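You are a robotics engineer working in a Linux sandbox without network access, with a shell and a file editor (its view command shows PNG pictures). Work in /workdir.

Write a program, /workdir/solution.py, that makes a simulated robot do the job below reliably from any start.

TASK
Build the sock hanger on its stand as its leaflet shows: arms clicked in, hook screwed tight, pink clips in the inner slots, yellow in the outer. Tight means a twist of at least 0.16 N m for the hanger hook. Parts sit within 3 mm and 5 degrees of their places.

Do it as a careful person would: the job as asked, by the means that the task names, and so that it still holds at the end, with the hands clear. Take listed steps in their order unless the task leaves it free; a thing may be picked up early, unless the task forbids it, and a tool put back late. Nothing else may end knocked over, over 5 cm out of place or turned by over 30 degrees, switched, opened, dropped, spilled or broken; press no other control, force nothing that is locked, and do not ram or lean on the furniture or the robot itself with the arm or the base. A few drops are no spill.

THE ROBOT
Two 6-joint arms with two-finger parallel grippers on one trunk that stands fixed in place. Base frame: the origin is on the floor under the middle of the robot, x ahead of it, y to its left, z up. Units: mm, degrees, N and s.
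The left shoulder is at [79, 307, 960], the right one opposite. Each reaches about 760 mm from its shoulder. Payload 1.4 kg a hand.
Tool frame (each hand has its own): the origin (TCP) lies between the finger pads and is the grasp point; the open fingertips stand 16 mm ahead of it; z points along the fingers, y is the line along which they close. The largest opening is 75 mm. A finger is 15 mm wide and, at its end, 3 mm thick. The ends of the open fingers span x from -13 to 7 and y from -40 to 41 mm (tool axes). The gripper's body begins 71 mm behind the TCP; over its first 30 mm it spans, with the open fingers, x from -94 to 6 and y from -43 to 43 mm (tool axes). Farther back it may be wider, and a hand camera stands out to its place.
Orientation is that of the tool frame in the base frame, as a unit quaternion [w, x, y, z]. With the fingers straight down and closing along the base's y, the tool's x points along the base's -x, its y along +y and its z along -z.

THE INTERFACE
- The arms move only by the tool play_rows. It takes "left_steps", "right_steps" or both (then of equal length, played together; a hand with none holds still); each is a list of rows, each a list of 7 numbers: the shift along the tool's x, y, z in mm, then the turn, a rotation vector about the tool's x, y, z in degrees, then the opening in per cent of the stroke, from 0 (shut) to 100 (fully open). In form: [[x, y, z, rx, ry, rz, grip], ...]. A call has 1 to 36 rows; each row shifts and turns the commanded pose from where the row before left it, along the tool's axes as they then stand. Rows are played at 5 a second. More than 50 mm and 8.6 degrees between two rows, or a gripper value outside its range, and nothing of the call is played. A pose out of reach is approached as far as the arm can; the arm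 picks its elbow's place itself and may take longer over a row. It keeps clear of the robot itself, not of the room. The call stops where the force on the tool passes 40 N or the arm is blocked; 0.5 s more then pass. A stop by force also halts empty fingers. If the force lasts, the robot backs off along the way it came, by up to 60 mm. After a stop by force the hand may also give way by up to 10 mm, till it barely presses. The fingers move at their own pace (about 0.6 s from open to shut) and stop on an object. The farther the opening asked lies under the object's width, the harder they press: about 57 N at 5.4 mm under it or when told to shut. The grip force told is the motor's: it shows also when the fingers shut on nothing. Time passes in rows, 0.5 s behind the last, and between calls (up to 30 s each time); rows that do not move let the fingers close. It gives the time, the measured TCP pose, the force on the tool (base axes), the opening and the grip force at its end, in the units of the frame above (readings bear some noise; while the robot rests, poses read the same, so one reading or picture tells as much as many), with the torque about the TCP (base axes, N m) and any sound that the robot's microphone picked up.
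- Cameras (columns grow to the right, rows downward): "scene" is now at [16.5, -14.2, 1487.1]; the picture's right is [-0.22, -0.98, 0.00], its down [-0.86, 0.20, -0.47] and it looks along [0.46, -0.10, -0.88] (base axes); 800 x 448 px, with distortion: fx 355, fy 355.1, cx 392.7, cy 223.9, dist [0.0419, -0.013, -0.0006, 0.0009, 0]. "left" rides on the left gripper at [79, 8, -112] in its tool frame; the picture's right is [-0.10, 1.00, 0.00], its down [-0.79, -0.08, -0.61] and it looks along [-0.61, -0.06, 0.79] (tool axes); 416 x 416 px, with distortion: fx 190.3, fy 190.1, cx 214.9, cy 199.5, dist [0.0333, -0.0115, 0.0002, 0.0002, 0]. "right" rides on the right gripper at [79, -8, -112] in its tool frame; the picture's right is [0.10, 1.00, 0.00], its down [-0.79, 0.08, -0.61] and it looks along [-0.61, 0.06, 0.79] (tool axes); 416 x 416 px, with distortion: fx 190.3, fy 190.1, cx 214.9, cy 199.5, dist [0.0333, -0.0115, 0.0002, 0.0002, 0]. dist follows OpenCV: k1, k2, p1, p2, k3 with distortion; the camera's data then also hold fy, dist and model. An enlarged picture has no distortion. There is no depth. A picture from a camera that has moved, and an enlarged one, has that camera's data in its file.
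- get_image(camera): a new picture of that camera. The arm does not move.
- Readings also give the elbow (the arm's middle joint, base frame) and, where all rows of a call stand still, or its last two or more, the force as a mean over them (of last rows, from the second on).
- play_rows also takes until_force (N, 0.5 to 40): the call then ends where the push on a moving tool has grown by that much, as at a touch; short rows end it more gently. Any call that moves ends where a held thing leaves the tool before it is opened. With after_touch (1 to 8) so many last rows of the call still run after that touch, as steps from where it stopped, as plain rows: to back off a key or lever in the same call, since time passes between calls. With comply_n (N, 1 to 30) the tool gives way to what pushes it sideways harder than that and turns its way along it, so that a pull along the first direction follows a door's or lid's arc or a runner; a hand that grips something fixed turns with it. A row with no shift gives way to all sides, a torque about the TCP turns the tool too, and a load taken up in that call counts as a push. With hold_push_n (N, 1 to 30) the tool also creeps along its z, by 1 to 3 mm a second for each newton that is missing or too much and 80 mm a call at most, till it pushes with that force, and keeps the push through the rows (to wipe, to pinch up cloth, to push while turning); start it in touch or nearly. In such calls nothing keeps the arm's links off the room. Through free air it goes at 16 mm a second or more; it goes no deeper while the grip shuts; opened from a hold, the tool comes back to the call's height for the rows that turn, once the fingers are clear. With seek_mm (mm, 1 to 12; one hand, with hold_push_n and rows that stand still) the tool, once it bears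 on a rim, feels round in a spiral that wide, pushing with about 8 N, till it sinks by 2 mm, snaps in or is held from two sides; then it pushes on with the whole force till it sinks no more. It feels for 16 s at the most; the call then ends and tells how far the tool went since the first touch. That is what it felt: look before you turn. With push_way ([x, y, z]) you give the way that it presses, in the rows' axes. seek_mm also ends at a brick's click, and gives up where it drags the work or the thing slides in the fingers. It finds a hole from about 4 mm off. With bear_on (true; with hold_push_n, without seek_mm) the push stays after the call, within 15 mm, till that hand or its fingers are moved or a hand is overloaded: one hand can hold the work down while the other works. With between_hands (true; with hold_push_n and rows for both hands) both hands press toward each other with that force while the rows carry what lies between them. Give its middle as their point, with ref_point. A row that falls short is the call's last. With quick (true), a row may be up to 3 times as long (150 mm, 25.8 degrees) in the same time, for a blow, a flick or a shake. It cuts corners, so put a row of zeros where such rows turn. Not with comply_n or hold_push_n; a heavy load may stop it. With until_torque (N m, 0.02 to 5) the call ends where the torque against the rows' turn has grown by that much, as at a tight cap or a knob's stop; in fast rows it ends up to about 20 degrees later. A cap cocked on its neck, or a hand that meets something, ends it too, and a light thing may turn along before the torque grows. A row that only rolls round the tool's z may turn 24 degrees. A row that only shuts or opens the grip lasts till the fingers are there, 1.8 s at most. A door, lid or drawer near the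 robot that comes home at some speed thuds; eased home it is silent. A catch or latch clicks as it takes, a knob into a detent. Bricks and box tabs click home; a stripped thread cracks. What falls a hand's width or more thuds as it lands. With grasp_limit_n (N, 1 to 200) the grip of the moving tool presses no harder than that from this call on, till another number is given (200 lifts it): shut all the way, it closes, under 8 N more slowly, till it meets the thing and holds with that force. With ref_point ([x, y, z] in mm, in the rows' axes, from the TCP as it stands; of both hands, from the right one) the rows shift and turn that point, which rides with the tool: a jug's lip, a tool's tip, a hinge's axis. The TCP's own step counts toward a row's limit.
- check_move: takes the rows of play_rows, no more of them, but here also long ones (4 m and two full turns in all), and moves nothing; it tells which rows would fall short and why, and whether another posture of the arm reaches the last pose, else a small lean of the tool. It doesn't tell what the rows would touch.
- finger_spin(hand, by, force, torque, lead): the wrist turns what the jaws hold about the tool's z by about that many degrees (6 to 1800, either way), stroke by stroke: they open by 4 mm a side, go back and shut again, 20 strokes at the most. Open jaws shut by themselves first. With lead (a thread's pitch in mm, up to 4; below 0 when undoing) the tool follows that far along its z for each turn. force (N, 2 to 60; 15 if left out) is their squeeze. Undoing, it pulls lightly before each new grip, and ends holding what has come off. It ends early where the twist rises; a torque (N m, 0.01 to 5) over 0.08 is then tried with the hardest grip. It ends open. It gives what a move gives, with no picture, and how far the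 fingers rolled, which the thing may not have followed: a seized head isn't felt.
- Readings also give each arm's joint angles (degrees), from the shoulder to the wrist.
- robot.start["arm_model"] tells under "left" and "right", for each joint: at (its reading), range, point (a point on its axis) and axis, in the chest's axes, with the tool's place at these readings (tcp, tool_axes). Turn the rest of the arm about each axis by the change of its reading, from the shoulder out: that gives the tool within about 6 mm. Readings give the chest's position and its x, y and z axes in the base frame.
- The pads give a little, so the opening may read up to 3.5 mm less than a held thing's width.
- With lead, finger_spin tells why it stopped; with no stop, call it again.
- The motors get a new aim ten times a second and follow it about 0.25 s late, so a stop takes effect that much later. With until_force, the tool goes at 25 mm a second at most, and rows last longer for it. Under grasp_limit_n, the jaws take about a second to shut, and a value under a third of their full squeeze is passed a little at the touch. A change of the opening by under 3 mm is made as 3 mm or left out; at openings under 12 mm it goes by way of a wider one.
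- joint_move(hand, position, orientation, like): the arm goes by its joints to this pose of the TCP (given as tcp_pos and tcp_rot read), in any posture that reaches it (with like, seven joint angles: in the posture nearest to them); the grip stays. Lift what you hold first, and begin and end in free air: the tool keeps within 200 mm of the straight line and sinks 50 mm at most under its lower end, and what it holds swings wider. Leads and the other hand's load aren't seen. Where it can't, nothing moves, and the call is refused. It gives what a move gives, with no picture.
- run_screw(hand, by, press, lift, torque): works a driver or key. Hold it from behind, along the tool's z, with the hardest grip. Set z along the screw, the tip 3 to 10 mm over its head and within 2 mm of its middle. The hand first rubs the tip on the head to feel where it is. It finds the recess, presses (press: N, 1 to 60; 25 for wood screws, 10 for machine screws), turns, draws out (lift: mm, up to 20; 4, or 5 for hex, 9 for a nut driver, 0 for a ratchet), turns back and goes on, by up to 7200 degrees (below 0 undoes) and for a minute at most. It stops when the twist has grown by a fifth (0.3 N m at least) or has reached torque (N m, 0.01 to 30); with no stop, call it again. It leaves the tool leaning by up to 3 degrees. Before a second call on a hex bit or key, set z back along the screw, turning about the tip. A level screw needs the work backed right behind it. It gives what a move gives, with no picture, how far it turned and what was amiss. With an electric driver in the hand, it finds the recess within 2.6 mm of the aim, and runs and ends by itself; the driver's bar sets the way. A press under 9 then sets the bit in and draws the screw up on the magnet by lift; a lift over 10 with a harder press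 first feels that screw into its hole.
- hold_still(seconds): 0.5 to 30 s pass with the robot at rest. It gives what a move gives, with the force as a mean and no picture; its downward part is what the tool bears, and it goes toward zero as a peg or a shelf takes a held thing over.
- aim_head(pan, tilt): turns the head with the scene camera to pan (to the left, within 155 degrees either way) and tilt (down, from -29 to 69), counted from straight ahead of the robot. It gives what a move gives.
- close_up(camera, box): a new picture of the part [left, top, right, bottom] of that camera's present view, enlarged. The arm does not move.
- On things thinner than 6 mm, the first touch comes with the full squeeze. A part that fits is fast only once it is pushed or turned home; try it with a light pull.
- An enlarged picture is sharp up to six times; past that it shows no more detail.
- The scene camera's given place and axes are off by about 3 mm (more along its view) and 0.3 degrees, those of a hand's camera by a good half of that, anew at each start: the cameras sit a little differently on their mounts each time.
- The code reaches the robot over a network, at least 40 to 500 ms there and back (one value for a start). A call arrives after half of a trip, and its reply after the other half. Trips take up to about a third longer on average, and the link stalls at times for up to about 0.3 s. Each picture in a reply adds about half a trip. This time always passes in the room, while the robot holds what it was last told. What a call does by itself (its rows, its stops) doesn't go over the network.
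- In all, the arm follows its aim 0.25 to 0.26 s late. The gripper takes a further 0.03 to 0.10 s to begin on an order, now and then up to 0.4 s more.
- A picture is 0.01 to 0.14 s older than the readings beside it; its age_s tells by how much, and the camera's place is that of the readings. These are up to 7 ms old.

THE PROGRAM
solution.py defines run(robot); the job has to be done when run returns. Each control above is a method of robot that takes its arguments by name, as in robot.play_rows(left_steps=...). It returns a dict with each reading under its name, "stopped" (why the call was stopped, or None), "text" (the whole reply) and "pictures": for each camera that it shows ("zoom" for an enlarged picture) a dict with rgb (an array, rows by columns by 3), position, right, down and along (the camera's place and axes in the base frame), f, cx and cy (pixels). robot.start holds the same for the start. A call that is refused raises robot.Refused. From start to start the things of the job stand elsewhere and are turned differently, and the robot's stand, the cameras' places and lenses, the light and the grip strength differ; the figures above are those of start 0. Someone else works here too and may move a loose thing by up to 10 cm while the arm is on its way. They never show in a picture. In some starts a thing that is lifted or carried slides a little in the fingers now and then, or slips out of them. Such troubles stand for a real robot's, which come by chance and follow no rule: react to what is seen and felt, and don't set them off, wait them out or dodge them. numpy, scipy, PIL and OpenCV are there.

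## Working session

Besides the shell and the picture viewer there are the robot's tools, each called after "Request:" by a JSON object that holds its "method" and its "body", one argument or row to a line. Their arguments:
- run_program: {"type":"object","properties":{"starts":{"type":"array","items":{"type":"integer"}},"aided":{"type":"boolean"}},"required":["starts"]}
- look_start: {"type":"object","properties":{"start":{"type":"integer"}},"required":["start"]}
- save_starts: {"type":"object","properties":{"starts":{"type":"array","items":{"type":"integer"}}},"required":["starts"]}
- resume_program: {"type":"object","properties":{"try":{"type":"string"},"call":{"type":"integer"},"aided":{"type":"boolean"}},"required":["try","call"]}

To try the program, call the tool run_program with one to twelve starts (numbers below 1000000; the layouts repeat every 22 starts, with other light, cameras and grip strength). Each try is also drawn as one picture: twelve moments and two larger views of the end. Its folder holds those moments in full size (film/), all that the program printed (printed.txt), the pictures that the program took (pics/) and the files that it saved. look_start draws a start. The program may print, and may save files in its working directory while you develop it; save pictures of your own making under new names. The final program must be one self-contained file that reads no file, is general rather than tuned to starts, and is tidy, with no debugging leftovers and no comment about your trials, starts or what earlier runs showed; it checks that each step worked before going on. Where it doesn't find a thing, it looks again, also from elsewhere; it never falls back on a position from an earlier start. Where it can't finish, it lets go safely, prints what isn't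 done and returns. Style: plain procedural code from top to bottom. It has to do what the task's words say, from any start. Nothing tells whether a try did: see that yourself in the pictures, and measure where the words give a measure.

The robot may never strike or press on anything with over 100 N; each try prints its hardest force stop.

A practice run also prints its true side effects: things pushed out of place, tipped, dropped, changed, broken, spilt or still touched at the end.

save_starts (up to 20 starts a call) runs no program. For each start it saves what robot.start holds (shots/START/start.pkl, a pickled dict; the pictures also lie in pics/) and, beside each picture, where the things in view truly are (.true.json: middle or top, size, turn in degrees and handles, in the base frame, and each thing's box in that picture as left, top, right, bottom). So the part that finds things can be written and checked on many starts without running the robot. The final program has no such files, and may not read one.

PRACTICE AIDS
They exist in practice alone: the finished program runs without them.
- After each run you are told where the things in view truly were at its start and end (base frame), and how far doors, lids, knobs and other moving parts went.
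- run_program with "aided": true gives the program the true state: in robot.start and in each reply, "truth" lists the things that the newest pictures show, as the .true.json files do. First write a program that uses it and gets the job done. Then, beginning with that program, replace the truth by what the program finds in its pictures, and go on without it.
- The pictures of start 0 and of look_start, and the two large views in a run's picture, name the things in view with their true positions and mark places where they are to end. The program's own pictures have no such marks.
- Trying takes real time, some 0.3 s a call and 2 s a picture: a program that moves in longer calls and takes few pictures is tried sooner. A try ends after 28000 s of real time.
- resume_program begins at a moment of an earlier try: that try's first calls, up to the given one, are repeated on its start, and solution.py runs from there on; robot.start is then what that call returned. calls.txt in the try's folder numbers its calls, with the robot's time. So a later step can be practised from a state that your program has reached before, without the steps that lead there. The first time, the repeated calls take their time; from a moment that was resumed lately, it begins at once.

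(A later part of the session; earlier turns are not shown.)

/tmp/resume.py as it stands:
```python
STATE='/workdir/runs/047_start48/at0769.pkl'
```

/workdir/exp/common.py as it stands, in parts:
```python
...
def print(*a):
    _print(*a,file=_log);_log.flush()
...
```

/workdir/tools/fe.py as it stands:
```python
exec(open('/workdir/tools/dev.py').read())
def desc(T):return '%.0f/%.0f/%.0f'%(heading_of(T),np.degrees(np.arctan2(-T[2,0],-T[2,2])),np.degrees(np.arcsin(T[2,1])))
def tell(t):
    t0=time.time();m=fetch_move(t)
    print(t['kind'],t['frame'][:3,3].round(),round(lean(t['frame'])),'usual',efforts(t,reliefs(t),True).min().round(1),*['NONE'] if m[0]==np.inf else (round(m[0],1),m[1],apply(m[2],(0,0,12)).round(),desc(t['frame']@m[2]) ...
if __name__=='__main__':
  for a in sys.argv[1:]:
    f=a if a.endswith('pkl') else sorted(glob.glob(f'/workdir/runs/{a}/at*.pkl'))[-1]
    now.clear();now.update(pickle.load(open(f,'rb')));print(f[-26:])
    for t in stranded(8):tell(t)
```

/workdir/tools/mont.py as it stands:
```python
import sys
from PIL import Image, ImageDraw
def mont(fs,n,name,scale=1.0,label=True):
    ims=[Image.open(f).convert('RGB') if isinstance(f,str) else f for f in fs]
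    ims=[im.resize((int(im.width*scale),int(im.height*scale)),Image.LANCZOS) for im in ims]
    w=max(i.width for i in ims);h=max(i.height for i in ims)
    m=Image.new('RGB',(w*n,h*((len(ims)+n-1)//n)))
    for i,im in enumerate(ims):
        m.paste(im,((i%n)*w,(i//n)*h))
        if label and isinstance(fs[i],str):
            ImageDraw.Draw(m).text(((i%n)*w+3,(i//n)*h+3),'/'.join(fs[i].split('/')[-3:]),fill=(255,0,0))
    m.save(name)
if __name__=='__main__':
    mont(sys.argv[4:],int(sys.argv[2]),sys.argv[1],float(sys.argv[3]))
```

View /tmp/a.png

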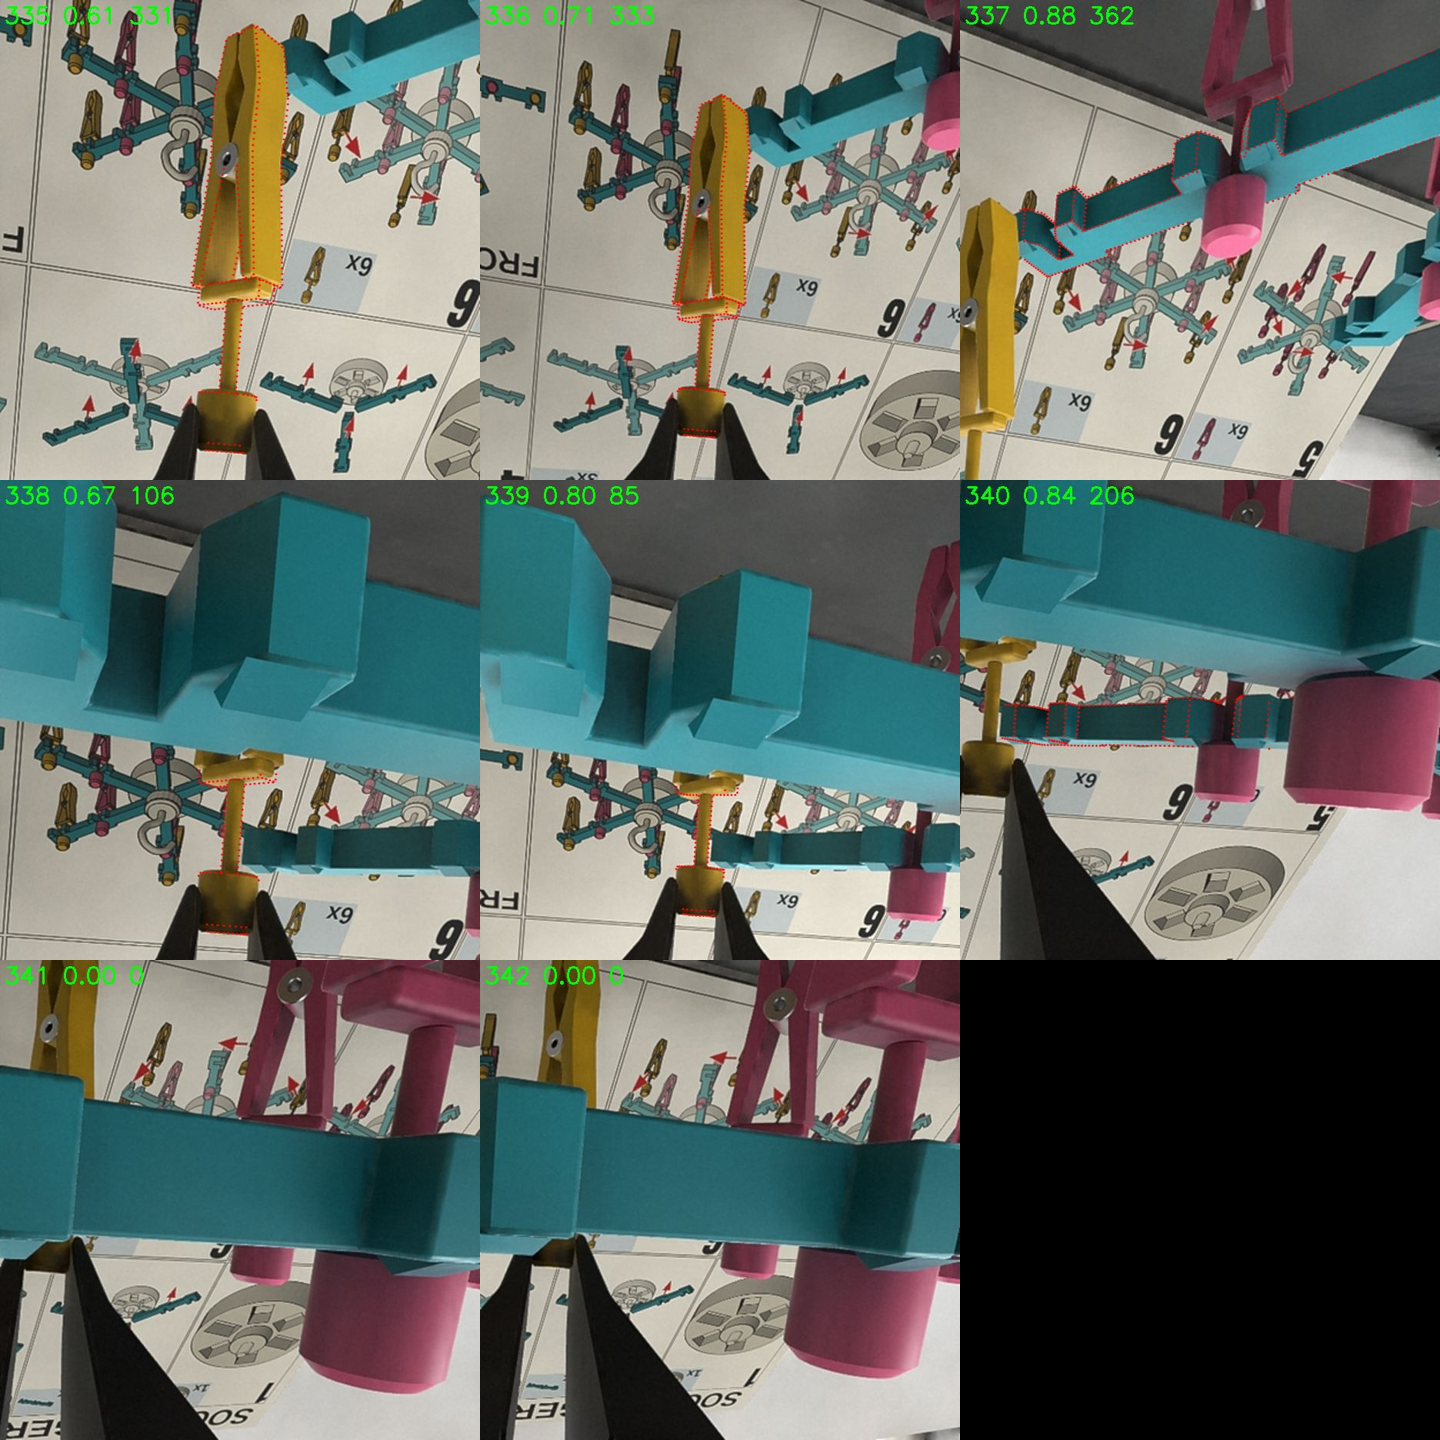

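```bash
cd /workdir; grep -n "fetch\|^cost\|Setback\|^survey\| rake " runs/049_start58/log.txt | sed 's/  */ /g' | cut -c1-190 | head -130
```

```text
10:survey [('arm', [279.0, 238.0, 737.0], 0), ('arm', [281.0, 39.0, 733.0], 5), ('arm', [374.0, 213.0, 732.0], 5), ('arm', [436.0, 250.0, 733.0], 6), ('arm', [513.0, 171.0, 732.0], 5), ('arm
24:survey [('arm', [281.0, 39.0, 733.0], 5), ('arm', [279.0, 238.0, 737.0], 0), ('arm', [374.0, 213.0, 732.0], 5), ('arm', [436.0, 250.0, 733.0], 6), ('arm', [513.0, 171.0, 732.0], 5), ('arm
72:Setback: a part slipped out of the right hand
83:survey [('arm', [279.0, 238.0, 737.0], 0), ('arm', [281.0, 43.0, 733.0], 5), ('arm', [466.0, 185.0, 733.0], 5), ('arm', [436.0, 250.0, 733.0], 6), ('hook', [652.0, 205.0, 740.0], 101)] 12
108:Setback: a part slipped out of the left hand
119:survey [('arm', [305.0, 100.0, 732.0], 90), ('arm', [279.0, 238.0, 737.0], 0), ('arm', [466.0, 185.0, 733.0], 5), ('hook', [652.0, 205.0, 740.0], 101)] 12 built 3 twist 0.3
122:cost 9.7
123:330.3 fetch arm [305. 100. 732.] 90 left -> [369. 256. 836.] 58 [56. 2. 4.] [ 0. -0.81] [-0.54 -0.5 ]
140:survey [('arm', [514.0, 275.0, 729.0], 179), ('arm', [279.0, 238.0, 737.0], 0), ('arm', [466.0, 185.0, 733.0], 5), ('hook', [652.0, 205.0, 740.0], 101)] 12 built 3 twist 0.3
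141:cost 40.0
142:385.1 fetch arm [514. 275. 729.] 179 left -> [570. 234. 748.] 104 [21. -0. 3.] [ 0. -0.98] [ 0.97 -0.21]
151:Setback: the left hand met something on its way
162:survey [('arm', [279.0, 238.0, 737.0], 0), ('arm', [466.0, 185.0, 733.0], 5), ('arm', [578.0, 207.0, 729.0], 90), ('hook', [652.0, 205.0, 740.0], 101)] 12 built 3 twist -5.9
165:cost 12.4
166:438.5 fetch arm [578. 207. 729.] 90 left -> [446. 284. 761.] 28 [56. -1. 4.] [ 0. -0.98] [-0.88 -0.32]
183:survey [('arm', [279.0, 238.0, 737.0], 0), ('arm', [459.0, 265.0, 729.0], 180), ('arm', [466.0, 185.0, 733.0], 5), ('hook', [652.0, 205.0, 740.0], 101)] 12 built 3 twist -5.9
184:cost 40.0
185:490.4 fetch arm [459. 265. 729.] 180 left -> [570. 234. 748.] 104 [21. -0. 3.] [ 0. -0.98] [ 0.97 -0.21]
203:survey [('arm', [280.0, 238.0, 738.0], 0), ('arm', [576.0, 208.0, 730.0], 180), ('arm', [466.0, 183.0, 733.0], 5), ('hook', [652.0, 205.0, 740.0], 101)] 12 built 3 twist -5.9
204:cost 41.0
205:535.9 fetch arm [576. 208. 730.] 180 left -> [570. 234. 748.] 104 [21. -0. 3.] [ 0. -0.98] [ 0.97 -0.21]
222:survey [('arm', [280.0, 238.0, 738.0], 0), ('arm', [466.0, 183.0, 733.0], 5), ('arm', [564.0, 192.0, 729.0], 180), ('hook', [652.0, 205.0, 740.0], 101)] 12 built 3 twist -5.9
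223:cost 40.0
224:585.1 fetch arm [564. 192. 729.] 180 left -> [570. 234. 748.] 104 [21. -0. 3.] [ 0. -0.98] [ 0.97 -0.21]
241:survey [('arm', [282.0, 242.0, 733.0], 6), ('arm', [466.0, 183.0, 733.0], 5), ('arm', [571.0, 217.0, 729.0], 180), ('hook', [652.0, 205.0, 740.0], 101)] 12 built 3 twist -5.8
242:cost 40.0
243:634.6 fetch arm [571. 217. 729.] 180 left -> [570. 234. 748.] 104 [21. -0. 2.] [ 0. -0.98] [ 0.97 -0.21]
261:survey [('arm', [280.0, 238.0, 738.0], 0), ('arm', [466.0, 183.0, 733.0], 5), ('arm', [569.0, 209.0, 729.0], 180), ('hook', [652.0, 205.0, 740.0], 101)] 12 built 3 twist -5.9
262:cost 39.9
263:684.2 fetch arm [569. 209. 729.] 180 left -> [570. 234. 748.] 104 [21. -0. 2.] [ 0. -0.98] [ 0.97 -0.21]
281:survey [('arm', [280.0, 238.0, 738.0], 0), ('arm', [566.0, 196.0, 729.0], 180), ('arm', [466.0, 183.0, 733.0], 5), ('hook', [652.0, 205.0, 740.0], 101)] 12 built 3 twist -5.9
282:cost 40.0
283:733.6 fetch arm [566. 196. 729.] 180 left -> [570. 234. 748.] 104 [21. -0. 3.] [ 0. -0.98] [ 0.97 -0.21]
301:survey [('arm', [280.0, 238.0, 738.0], 0), ('arm', [466.0, 183.0, 733.0], 5), ('arm', [573.0, 208.0, 729.0], 180), ('hook', [652.0, 205.0, 740.0], 101)] 12 built 3 twist -5.9
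302:cost 41.0
303:783.5 fetch arm [573. 208. 729.] 180 left -> [570. 234. 748.] 104 [21. -0. 3.] [ 0. -0.98] [ 0.97 -0.21]
321:survey [('arm', [280.0, 238.0, 738.0], 0), ('arm', [570.0, 222.0, 729.0], 180), ('arm', [466.0, 183.0, 733.0], 5), ('hook', [652.0, 205.0, 740.0], 101)] 12 built 3 twist -5.9
322:cost 40.0
323:831.4 fetch arm [570. 222. 729.] 180 left -> [570. 234. 748.] 104 [21. -0. 3.] [ 0. -0.98] [ 0.97 -0.21]
342:survey [('arm', [280.0, 238.0, 738.0], 0), ('arm', [466.0, 183.0, 733.0], 5), ('arm', [587.0, 202.0, 728.0], 180), ('hook', [652.0, 205.0, 740.0], 101)] 12 built 3 twist -6.3
343:cost 42.7
344:882.2 fetch arm [587. 202. 728.] 180 left -> [570. 234. 748.] 104 [21. -0. 2.] [ 0. -0.98] [ 0.88 -0.14]
361:survey [('arm', [280.0, 238.0, 738.0], 0), ('arm', [574.0, 211.0, 728.0], 180), ('arm', [466.0, 183.0, 733.0], 5), ('hook', [652.0, 205.0, 740.0], 101)] 12 built 3 twist -6.3
362:cost 40.9
363:934.1 fetch arm [574. 211. 728.] 180 left -> [570. 234. 748.] 104 [21. -0. 2.] [ 0. -0.98] [ 0.97 -0.21]
380:survey [('arm', [282.0, 242.0, 733.0], 6), ('arm', [466.0, 183.0, 733.0], 5), ('arm', [573.0, 215.0, 729.0], 180), ('hook', [652.0, 205.0, 740.0], 101)] 12 built 3 twist -6.2
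381:cost 40.0
382:981.2 fetch arm [573. 215. 729.] 180 left -> [570. 234. 748.] 104 [21. -0. 2.] [ 0. -0.98] [ 0.97 -0.21]
399:survey [('arm', [280.0, 238.0, 738.0], 0), ('arm', [577.0, 212.0, 729.0], 180), ('arm', [466.0, 183.0, 733.0], 5), ('hook', [652.0, 205.0, 740.0], 101)] 12 built 3 twist -6.2
400:cost 40.9
401:1029.3 fetch arm [577. 212. 729.] 180 left -> [570. 234. 748.] 104 [21. -0. 2.] [ 0. -0.98] [ 0.97 -0.21]
420:survey [('arm', [280.0, 238.0, 738.0], 0), ('arm', [575.0, 219.0, 728.0], 180), ('arm', [466.0, 183.0, 733.0], 5), ('hook', [652.0, 205.0, 740.0], 101)] 12 built 3 twist -6.2
421:cost 39.9
422:1080.0 fetch arm [575. 219. 728.] 180 left -> [570. 234. 748.] 104 [21. -0. 1.] [ 0. -0.98] [ 0.97 -0.21]
431:Setback: the left hand met something on its way
442:survey [('arm', [280.0, 238.0, 738.0], 0), ('arm', [466.0, 183.0, 733.0], 5), ('arm', [574.0, 201.0, 729.0], 180), ('hook', [652.0, 205.0, 740.0], 101)] 12 built 3 twist -6.2
445:cost 41.0
446:1134.3 fetch arm [574. 201. 729.] 180 left -> [570. 234. 748.] 104 [21. -0. 3.] [ 0. -0.98] [ 0.97 -0.21]
464:survey [('arm', [280.0, 238.0, 738.0], 0), ('arm', [466.0, 183.0, 733.0], 5), ('arm', [569.0, 211.0, 729.0], 180), ('hook', [652.0, 205.0, 740.0], 101)] 12 built 3 twist -6.2
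465:cost 39.9
466:1184.3 fetch arm [569. 211. 729.] 180 left -> [570. 234. 748.] 104 [21. -0. 2.] [ 0. -0.98] [ 0.97 -0.21]
483:survey [('arm', [280.0, 238.0, 738.0], 0), ('arm', [573.0, 214.0, 729.0], 179), ('arm', [466.0, 183.0, 733.0], 5), ('hook', [652.0, 205.0, 740.0], 101)] 12 built 3 twist -6.2
484:cost 40.0
485:1233.2 fetch arm [573. 214. 729.] 179 left -> [570. 234. 748.] 104 [21. -0. 2.] [ 0. -0.98] [ 0.97 -0.21]
503:survey [('arm', [280.0, 238.0, 738.0], 0), ('arm', [466.0, 183.0, 733.0], 5), ('arm', [569.0, 208.0, 729.0], 180), ('hook', [652.0, 205.0, 740.0], 101)] 12 built 3 twist -6.2
504:cost 39.9
505:1280.0 fetch arm [569. 208. 729.] 180 left -> [570. 234. 748.] 104 [21. -0. 2.] [ 0. -0.98] [ 0.97 -0.21]
522:survey [('arm', [280.0, 238.0, 738.0], 0), ('arm', [466.0, 183.0, 733.0], 5), ('arm', [567.0, 195.0, 729.0], 180), ('hook', [652.0, 205.0, 740.0], 101)] 12 built 3 twist -6.2
523:cost 39.9
524:1327.8 fetch arm [567. 195. 729.] 180 left -> [570. 234. 748.] 104 [21. -0. 2.] [ 0. -0.98] [ 0.97 -0.21]
542:survey [('arm', [280.0, 238.0, 738.0], 0), ('arm', [466.0, 183.0, 733.0], 5), ('arm', [572.0, 224.0, 729.0], 180), ('hook', [652.0, 205.0, 740.0], 101)] 12 built 3 twist -6.2
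543:cost 39.9
544:1378.6 fetch arm [572. 224. 729.] 180 left -> [570. 234. 748.] 104 [21. -0. 2.] [ 0. -0.98] [ 0.97 -0.21]
563:survey [('arm', [280.0, 238.0, 738.0], 0), ('arm', [591.0, 232.0, 729.0], 180), ('arm', [466.0, 183.0, 733.0], 5), ('hook', [652.0, 205.0, 740.0], 101)] 12 built 3 twist -6.2
564:cost 41.6
565:1426.4 fetch arm [591. 232. 729.] 180 left -> [570. 234. 748.] 104 [21. -0. 3.] [ 0. -0.98] [ 0.97 -0.21]
583:survey [('arm', [280.0, 238.0, 738.0], 0), ('arm', [466.0, 183.0, 733.0], 5), ('arm', [571.0, 225.0, 729.0], 180), ('hook', [652.0, 205.0, 740.0], 101)] 12 built 3 twist -6.2
584:cost 39.9
585:1479.1 fetch arm [571. 225. 729.] 180 left -> [570. 234. 748.] 104 [21. -0. 2.] [ 0. -0.98] [ 0.97 -0.21]
604:survey [('arm', [280.0, 238.0, 738.0], 0), ('arm', [589.0, 219.0, 728.0], 180), ('arm', [466.0, 183.0, 733.0], 5), ('hook', [652.0, 205.0, 740.0], 101)] 12 built 3 twist -6.2
605:cost 42.7
606:1529.7 fetch arm [589. 219. 728.] 180 left -> [570. 234. 748.] 104 [21. -0. 2.] [ 0. -0.98] [ 0.88 -0.14]
624:survey [('arm', [280.0, 238.0, 738.0], 0), ('arm', [573.0, 211.0, 729.0], 179), ('arm', [466.0, 183.0, 733.0], 5), ('hook', [652.0, 205.0, 740.0], 101)] 12 built 3 twist -6.2
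625:cost 40.0
626:1579.8 fetch arm [573. 211. 729.] 179 left -> [570. 234. 748.] 104 [21. -0. 3.] [ 0. -0.98] [ 0.97 -0.21]
643:survey [('arm', [280.0, 238.0, 738.0], 0), ('arm', [570.0, 230.0, 728.0], 180), ('arm', [466.0, 183.0, 733.0], 5), ('hook', [652.0, 205.0, 740.0], 101)] 12 built 3 twist -6.2
644:cost 39.9
645:1628.0 fetch arm [570. 230. 728.] 180 left -> [570. 234. 748.] 104 [21. -0. 2.] [ 0. -0.98] [ 0.97 -0.21]
665:survey [('arm', [282.0, 242.0, 734.0], 6), ('arm', [466.0, 183.0, 732.0], 5), ('arm', [564.0, 233.0, 729.0], 90), ('hook', [652.0, 205.0, 740.0], 101)] 12 built 3 twist -6.2
666:cost 12.3
667:1677.9 fetch arm [564. 233. 729.] 90 left -> [434. 305. 761.] 28 [56. -1. 4.] [ 0. -1.] [-0.88 -0.39]
684:survey [('arm', [425.0, 330.0, 728.0], 90), ('arm', [282.0, 242.0, 734.0], 6), ('arm', [466.0, 182.0, 732.0], 5), ('hook', [652.0, 205.0, 740.0], 101)] 12 built 3 twist -6.2
685:cost 12.2
686:1727.3 fetch arm [425. 330. 728.] 90 left -> [555. 261. 761.] 28 [84. -1. 4.] [ 0. -0.98] [-0.88 -0.43]
703:survey [('arm', [280.0, 238.0, 738.0], 0), ('arm', [466.0, 183.0, 732.0], 5), ('arm', [546.0, 266.0, 729.0], 90), ('hook', [652.0, 205.0, 740.0], 101)] 12 built 3 twist -6.2
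704:cost 11.7
705:1782.1 fetch arm [546. 266. 729.] 90 left -> [438. 259. 844.] 65 [56. -2. 5.] [-0. -0.81] [ 0.71 -0.41]
723:survey [('arm', [282.0, 242.0, 734.0], 6), ('arm', [466.0, 183.0, 732.0], 5), ('arm', [416.0, 128.0, 729.0], 90), ('hook', [652.0, 205.0, 740.0], 101)] 12 built 3 twist -6.2
724:cost 11.7
725:1838.8 fetch arm [416. 128. 729.] 90 left -> [438. 259. 844.] 65 [56. -2. 5.] [ 0. -0.81] [ 0.09 -0.59]
742:survey [('arm', [279.0, 238.0, 737.0], 0), ('arm', [464.0, 183.0, 733.0], 5), ('arm', [348.0, 262.0, 733.0], 6), ('hook', [652.0, 205.0, 740.0], 101)] 12 built 3 twist -6.2
810:survey [('hook', [652.0, 205.0, 740.0], 101)] 12 built 6 twist -4.4
1005:survey [] 12 built 7 twist -2.2
1021:Setback: the hand's camera does not make out an arm's slot
1034:survey [('pink', [278.0, -87.0, 726.0], 91)] 11 built 7 twist -2.2
1169:survey [] 6 built 13 twist 5.6
1308:survey [('yellow', [689.0, -2.0, 730.0], 94)] 0 built 18 twist 5.4
1312:Setback: no way was found to bring the next yellow part to its place
1335:survey [] 0 built 18 twist 5.4
1384:survey [] 0 built 18 twist 5.7
1432:survey [('yellow', [688.0, -1.0, 730.0], 94)] 0 built 18 twist 5.7
1436:Setback: no way was found to bring the next yellow part to its place
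1458:survey [('yellow', [688.0, -1.0, 730.0], 94)] 0 built 18 twist 5.7
1462:Setback: no way was found to bring the next yellow part to its place
1484:survey [('yellow', [688.0, -1.0, 730.0], 94)] 0 built 18 twist 5.7
1488:Setback: no way was found to bring the next yellow part to its place
1510:survey [('yellow', [688.0, -1.0, 730.0], 94)] 0 built 18 twist 5.7
1514:Setback: no way was found to bring the next yellow part to its place
1536:survey [('yellow', [688.0, -1.0, 730.0], 94)] 0 built 18 twist 5.7
1540:Setback: no way was found to bring the next yellow part to its place
1562:survey [('yellow', [688.0, -1.0, 730.0], 94)] 0 built 18 twist 5.7
1566:Setback: no way was found to bring the next yellow part to its place
1588:survey [('yellow', [688.0, -1.0, 730.0], 94)] 0 built 18 twist 5.7
1592:Setback: no way was found to bring the next yellow part to its place
```

```bash
cd /workdir; cat > tools/fs.py <<'E'
import re,glob,sys,numpy as np,collections
for f in sorted(glob.glob('runs/0[34]*/log.txt')):
    L=open(f).read().split('\n');last=None
    for i,l in enumerate(L):
        m=re.match(r'[\d.]+ fetch arm \[(.*?)\] (\d+) (\w+) -> \[(.*?)\] (\d+) \[(.*?)\] \[(.*?)\] \[(.*?)\]',l)
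        if not m: continue
        v=lambda k:np.array(m[k].split(),float)
        res='?';sb=''
        for l2 in L[i+1:i+60]:
            if l2.startswith('Setback'):sb=l2[8:50]
            if l2.startswith('survey'):
                arms=re.findall(r"\('arm', \[(.*?)\], (\d+)\)",l2)
                prev=[x for x in L[:i] if x.startswith('survey')][-1]
                pa=[np.array(a.split(','),float) for a,_ in re.findall(r"\('arm', \[(.*?)\], (\d+)\)",prev)]
                pa=[p for p in pa if np.linalg.norm(p-v(1))>3]
                new=[(a,b) for a,b in arms if all(np.linalg.norm(np.array(a.split(','),float)-p)>9 for p in pa)]
                res=[b for a,b in new];break
        line=f"{f[5:-8]:18s} from {m[2]:>3} drop {m[5]:>3} z {v(4)[2]:.0f} gx {v(6)[0]:.0f} pick {m[7]} rel {m[8]} -> {res} {sb}"
        if line[:40]!=last: print(line)
        last=line[:40]
E
python3 tools/fs.py
```

```text
045_start39        from   5 drop   6 z 734 gx 100 pick -0.   -0.81 rel  0.   -0.81 -> ['6'] 
046_start49        from   0 drop   6 z 734 gx 21 pick  0.26 -0.94 rel  0.25 -0.96 -> ['6'] 
046_start54        from   1 drop   6 z 734 gx 21 pick -0.5  -0.87 rel -0.52 -0.85 -> ['6'] 
046_start55        from   5 drop   6 z 734 gx 21 pick -0.26 -0.97 rel -0.25 -0.97 -> ['6'] 
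049_start56        from   1 drop   6 z 734 gx 100 pick  0.   -0.91 rel  0.01 -0.88 -> ['6'] 
049_start58        from  90 drop  58 z 836 gx 56 pick  0.   -0.81 rel -0.54 -0.5  -> ['179'] 
049_start58        from 179 drop 104 z 748 gx 21 pick  0.   -0.98 rel  0.97 -0.21 -> ['90']  the left hand met something on its way
049_start58        from  90 drop  28 z 761 gx 56 pick  0.   -0.98 rel -0.88 -0.32 -> ['180'] 
049_start58        from 180 drop 104 z 748 gx 21 pick  0.   -0.98 rel  0.97 -0.21 -> ['180'] 
049_start58        from 179 drop 104 z 748 gx 21 pick  0.   -0.98 rel  0.97 -0.21 -> ['180'] 
049_start58        from 180 drop 104 z 748 gx 21 pick  0.   -0.98 rel  0.97 -0.21 -> ['180'] 
049_start58        from 179 drop 104 z 748 gx 21 pick  0.   -0.98 rel  0.97 -0.21 -> ['180'] 
049_start58        from 180 drop 104 z 748 gx 21 pick  0.   -0.98 rel  0.97 -0.21 -> ['90'] 
049_start58        from  90 drop  28 z 761 gx 56 pick  0. -1. rel -0.88 -0.39 -> ['90'] 
049_start58        from  90 drop  65 z 844 gx 56 pick -0.   -0.81 rel  0.71 -0.41 -> ['90'] 
049_start64        from  90 drop  28 z 761 gx 84 pick  0.26 -0.94 rel -0.61 -0.67 -> ['90'] 
049_start64        from  90 drop  65 z 844 gx 84 pick  0.   -0.67 rel  0.71 -0.52 -> ['6'] 
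049_start71        from   1 drop   6 z 734 gx 21 pick -0.26 -0.97 rel -0.25 -0.96 -> ['6'] 
```

```bash
cd /workdir; cp -r src src_c14; cat tools/sub.py tools/dr.py tools/one.sh tools/resume.sh; grep -n "^--- call" runs/049_start58/log.txt | head -20; ls runs/049_start58 | grep "^at\|^sv" | head -30; cat /tmp/y0.txt; ls -la /tmp/yw*.pkl
```

```text
def sub(p,a,b):
    p='/workdir/src/'+[f for f in __import__('os').listdir('/workdir/src') if f.startswith(p)][0] if p[0].isdigit() else p
    s=open(p).read();assert s.count(a)==1,(p,s.count(a),a);open(p,'w').write(s.replace(a,b))
def cut(p,a,b,new):
    import os
    p='/workdir/src/'+[f for f in os.listdir('/workdir/src') if f.startswith(p)][0]
    s=open(p).read();i=s.index(a);j=s.index(b,i) if b else len(s);open(p,'w').write(s[:i]+new+s[j:])
exec(open('/workdir/tools/fe.py').read().split("if __name__")[0])
def tell2(t):
    t0=time.time();m=rake_move(t)
    print('   rake',*['NONE'] if m[0]==np.inf else (round(m[0],1),m[1],apply(inv(t['frame'])@m[2][2],(0,0,16)).round(),apply(m[2][2],(0,0,16)).round(),desc(m[2][2]),(m[2][3]-m[2][2])[:3,3].round()),round(time.time()-t0))
if __name__=='__main__':
  for a in sys.argv[1:]:
    r,c=a.split(':');now.clear();now.update(pickle.load(open(f'/workdir/runs/{r}/at{int(c):04d}.pkl','rb')));print(a)
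    for t in stranded(8):tell(t);tell2(t)
#!/bin/bash
# one.sh RUN CALL [exp]: resume for one step of the leaflet
cd /workdir; printf "STATE='/workdir/runs/$1/at%04d.pkl'\n" $2 > /tmp/resume.py; tools/build.sh exp/common.py exp/one.py /tmp/resume.py "${@:3}"
#!/bin/bash
# resume.sh RUN CALL [exp]
cd /workdir; printf "def main(robot):\n    load(robot,'/workdir/runs/$1/at%04d.pkl');build();finish()\n" $2 > /tmp/resume.py; tools/build.sh exp/common.py /tmp/resume.py $3
27:--- call 67 real 150
36:--- call 86 real 181
52:--- call 116 real 223
66:--- call 147 real 255
86:--- call 170 real 286
101:--- call 197 real 318
743:--- call 1163 real 1813
758:--- call 1193 real 1848
774:--- call 1225 real 1883
784:--- call 1242 real 1900
813:--- call 1286 real 1944
824:--- call 1305 real 1980
1008:--- call 1545 real 2390
1037:--- call 1585 real 2444
1057:--- call 1624 real 2490
1078:--- call 1662 real 2533
1100:--- call 1703 real 2574
1118:--- call 1734 real 2609
1136:--- call 1766 real 2642
1172:--- call 1814 real 2715
at0067.pkl
at0086.pkl
at0116.pkl
at0147.pkl
at0170.pkl
at0197.pkl
at1163.pkl
at1193.pkl
at1225.pkl
at1242.pkl
at1286.pkl
at1305.pkl
at1545.pkl
at1585.pkl
at1624.pkl
at1662.pkl
at1703.pkl
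at1734.pkl
at1766.pkl
at1814.pkl
at1847.pkl
at1882.pkl
at1918.pkl
at1950.pkl
at1981.pkl
at2027.pkl
at2037.pkl
at2083.pkl
at2134.pkl
at2144.pklls: cannot access '/tmp/yw*.pkl': No such file or directory
```

```bash
cd /workdir; cat exp/common.py; cat tools/dev.py
```

```text
import pickle,os,time,traceback
np.set_printoptions(precision=2,suppress=True,linewidth=170)
_log=open('log.txt','w');_print=print
def print(*a):
    _print(*a,file=_log);_log.flush()
def trace(t):
    if not isinstance(t,Trouble):print(traceback.format_exc());_print('EXC',repr(t)[:80])
def extra(r):
    return [l for l in r['text'].split('\n') if l and not l.startswith(('left_','right_','clock','chest','head','left joints','right joints','stops so far'))]
def show(h,tag='',T=None):
    r=now['reply'];W=where(h)
    print(tag,h[0],'t',r['clock'],W[:3,3],'' if T is None else np.r_[W[:3,3]-T[:3,3],rotvec(W@inv(T))],'F',force(h),'op',opening(h),r['stopped'] or '',extra(r) or '')
_travel=travel
def travel(hand,target):
    _travel(hand,target);m=size((where(hand)-target)[:3,3])
    if m>5:print('   arrival',round(m,1))
def save(name):
    pickle.dump({k:v for k,v in now.items() if k!='robot'},open(name+'.pkl','wb'))
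def load(robot,name):
    now['views']=1;now.update(pickle.load(open(name,'rb')));now.update(robot=Counted(robot),reply=robot.start);_calls[0]=int(name[-8:-4])
def snap(cam,P,r,tag=''):
    C=eye_of(cam);pts=apply(inv(C),np.array(P,float)+np.vstack([np.eye(3),-np.eye(3)])*r)
    return close_up(cam,pts,2)
def draw(p,m,X,cover=(),scale=2,im=None,col=(255,0,0)):
    if im is None:im=cv2.resize(p['rgb'],None,fx=scale,fy=scale,interpolation=cv2.INTER_CUBIC)
    for u in in_sight(p,m,X,cover)[1]:
        cv2.circle(im,tuple(int(v) for v in((u+.5)*scale-.5)*16),12,col,-1,cv2.LINE_AA,4)
    return im
_sight=sight;_n=[0];_calls=[0]
class Counted:
    def __init__(s,r):s.r=r;s.start=r.start;s.Refused=r.Refused
    def __getattr__(s,k):
        f=getattr(s.r,k)
        def g(**a):
            _calls[0]+=1;return f(**a)
        return g
def sight(camera,shape,guesses,reach,give,cover=(),focus=None):
    import sys
    f=_sight(camera,shape,guesses,reach,give,cover,focus);_n[0]+=1
    if 'picture' in f:
        im=draw(f['picture'],shape,f['view'],f['cover'],1.5);cv2.putText(im,f"{_n[0]} {f['share']:.2f} {f['count']}",(5,30),0,1,(0,255,0),2)
        cv2.imwrite(f'fit{_n[0]:03d}.jpg',im[:,:,::-1],[1,80])
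    print('   fit',_n[0],sys._getframe(1).f_code.co_name,camera[0],round(f['share'],2),f['count'],between(guesses[0],f['frame']))
    return f
_play=play
def play(hand,steps,**o):
    import sys
    d=_play(hand,steps,**o);r=now['reply']
    if r['stopped'] or extra(r) or 'hold_push_n' in o or abs(force(hand)).max()>16:show(hand,'   play#%d %s %s'%(_calls[0],sys._getframe(2+('_play2' in globals())).f_code.co_name,o.get('hold_push_n','')))
    return d
_choose=choose
def choose(*a):
    save('at%04d'%_calls[0]);print('--- call',_calls[0],'real',round(time.time()-_t0))
    return _choose(*a)
_settle=settle
def settle(hand,target,*a):
    c=_calls[0];_settle(hand,target,*a);m=between(where(hand),target)
    if size(m[:3])>1.2:print('   settle',_calls[0]-c,m,round(reserve(hand,target)))
_survey=survey
def survey():
    _survey();print('survey',[(t['kind'],t['frame'][:3,3].round().tolist(),round(lean(t['frame']))) for t in now['things'] if t['site']=='table'],sum(t['site']=='hole' for t in now['things']),'built',len(now['built']),'twist',round(now['twist'],1))
_panorama=panorama
def panorama(camera):
    p=_panorama(camera);now['pano']={k:v for k,v in p.items() if k!='rgb'};cv2.imwrite('pano%04d.jpg'%_calls[0],p['rgb'][:,:,::-1],[1,95]);save('sv%04d'%_calls[0]);return p
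_run=run;_t0=time.time()
def run(robot):
    try:
        (main if 'main' in globals() else lambda r:_run(Counted(r)))(robot)
    except Exception:
        t=traceback.format_exc();print(t);_print(t[-130:])
    _print([l.replace('Setback: the','')[:44].strip() for l in open('log.txt') if l.startswith(('Setback','Not done','The sock'))]);_print('calls',_calls[0],'real',round(time.time()-_t0),'built',len(now.get('built',())))
import glob,json,pickle,sys,time,os
for _f in sorted(glob.glob('/workdir/src/*.py')): exec(compile(open(_f).read(),_f,'exec'))
from PIL import Image
sys.path.insert(0,'/workdir/tools')
from mont import mont
np.set_printoptions(precision=2,suppress=True,linewidth=170)
def loadpic(f):
    p=json.load(open(f.replace('.png','.json')))
    p['rgb']=cv2.imread(f)[:,:,::-1].copy()
    return p
def draw(p,m,X,cover=(),scale=2,im=None,col=(255,0,0)):
    if im is None:im=cv2.resize(p['rgb'],None,fx=scale,fy=scale,interpolation=cv2.INTER_CUBIC)
    for u in in_sight(p,m,X,cover)[1]:
        cv2.circle(im,tuple(int(v) for v in((u+.5)*scale-.5)*16),12,col,-1,cv2.LINE_AA,4)
    return im
def sheet(ims,n,scale=1,name='/tmp/a.png'):
    mont([Image.fromarray(i) if isinstance(i,np.ndarray) else i for i in ims],n,name,scale)
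import inspect
def defaults(fn):return {k:v.default for k,v in inspect.signature(fn).parameters.items() if v.default is not inspect._empty}
_ns=[];_mode=[None,0]
def edge(start,end,first,second,curved=False):
    start,end=np.array(start,float),np.array(end,float);n=max(1,round(size(end-start)/1.2))
    if _mode[0]=='rec':_ns.append(n)
    if _mode[0]=='play':n=_ns[_mode[1]];_mode[1]+=1
    return [[*(start+(end-start)*(i+.5)/n),*unit(end-start),*first,*second,curved] for i in range(n)]
def bundle(fn,par,free,obs,Xs,spans,sig=None,psig=3):
    """obs: (picture, group, args, cover, pre) ; view = pre@Xs[group]"""
    X0=list(Xs);par=dict(par);p0=dict(par);nf=len(free);D=np.zeros((len(Xs),6));sig=np.array(sig if sig is not None else [[10]*6]*len(Xs),float)
    for span in spans:
        cache={};A=[];b=[];w=[]
        for p,g,args,cover,pre in obs:
            if args not in cache:
                _ns.clear();_mode[0]='rec';m=fn(*args,**par);J=[]
                for k in free:
                    _mode[:]=['play',0];J.append((fn(*args,**{**par,k:par[k]+.01})[0][:,:3]-m[0][:,:3]))
                _mode[0]=None;cache[args]=m,J
            m,J=cache[args];X=pre@nudged(X0[g],D[g])
            rows,spots,nn=in_sight(p,m,X,cover)
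            if len(rows)<5:continue
            off,wt=nearest_edges(p,spots,nn,span);P=m[0][rows,:3]
            a=np.zeros((len(rows),nf+6*len(Xs)))
            for i,j in enumerate(J):a[:,i]=((pixels(p,apply(X,P+j[rows]))-spots)*nn).sum(1)/.01
            for i,d in enumerate(np.eye(6)*.01):a[:,nf+6*g+i]=((pixels(p,apply(pre@nudged(X0[g],D[g]+d),P))-spots)*nn).sum(1)/.01
            A.append(a);b.append(off);w.append(wt)
        A=np.vstack(A);b=np.concatenate(b);w=np.concatenate(w);K=1/np.r_[[psig]*nf,sig.ravel()]**2;cur=np.r_[[par[k]-p0[k] for k in free],D.ravel()];c=np.zeros(len(K))
        for k in range(10):
            t=.5*w/(1+((A@c-b)/(max(.5,span/4)*(3 if k<3 else 1)))**2)
            c=np.linalg.solve(A.T@(A*t[:,None])+np.diag(K),A.T@(t*b)-K*cur)
        for k,v in zip(free,c):par[k]+=v
        D+=c[nf:].reshape(-1,6)
    print({k:round(float(v),2) for k,v in par.items()},'share',np.mean((abs(A@c-b)<1)&(w>.15)).round(2))
    return par,[nudged(X,d) for X,d in zip(X0,D)],D
def state(s,run=None):
    f=sorted(glob.glob(f'/workdir/runs/{run or "*"}_start{s}/state.pkl'))[0 if run is None else -1]
    now.clear();now.update(pickle.load(open(f,'rb')));return now['pano']
```

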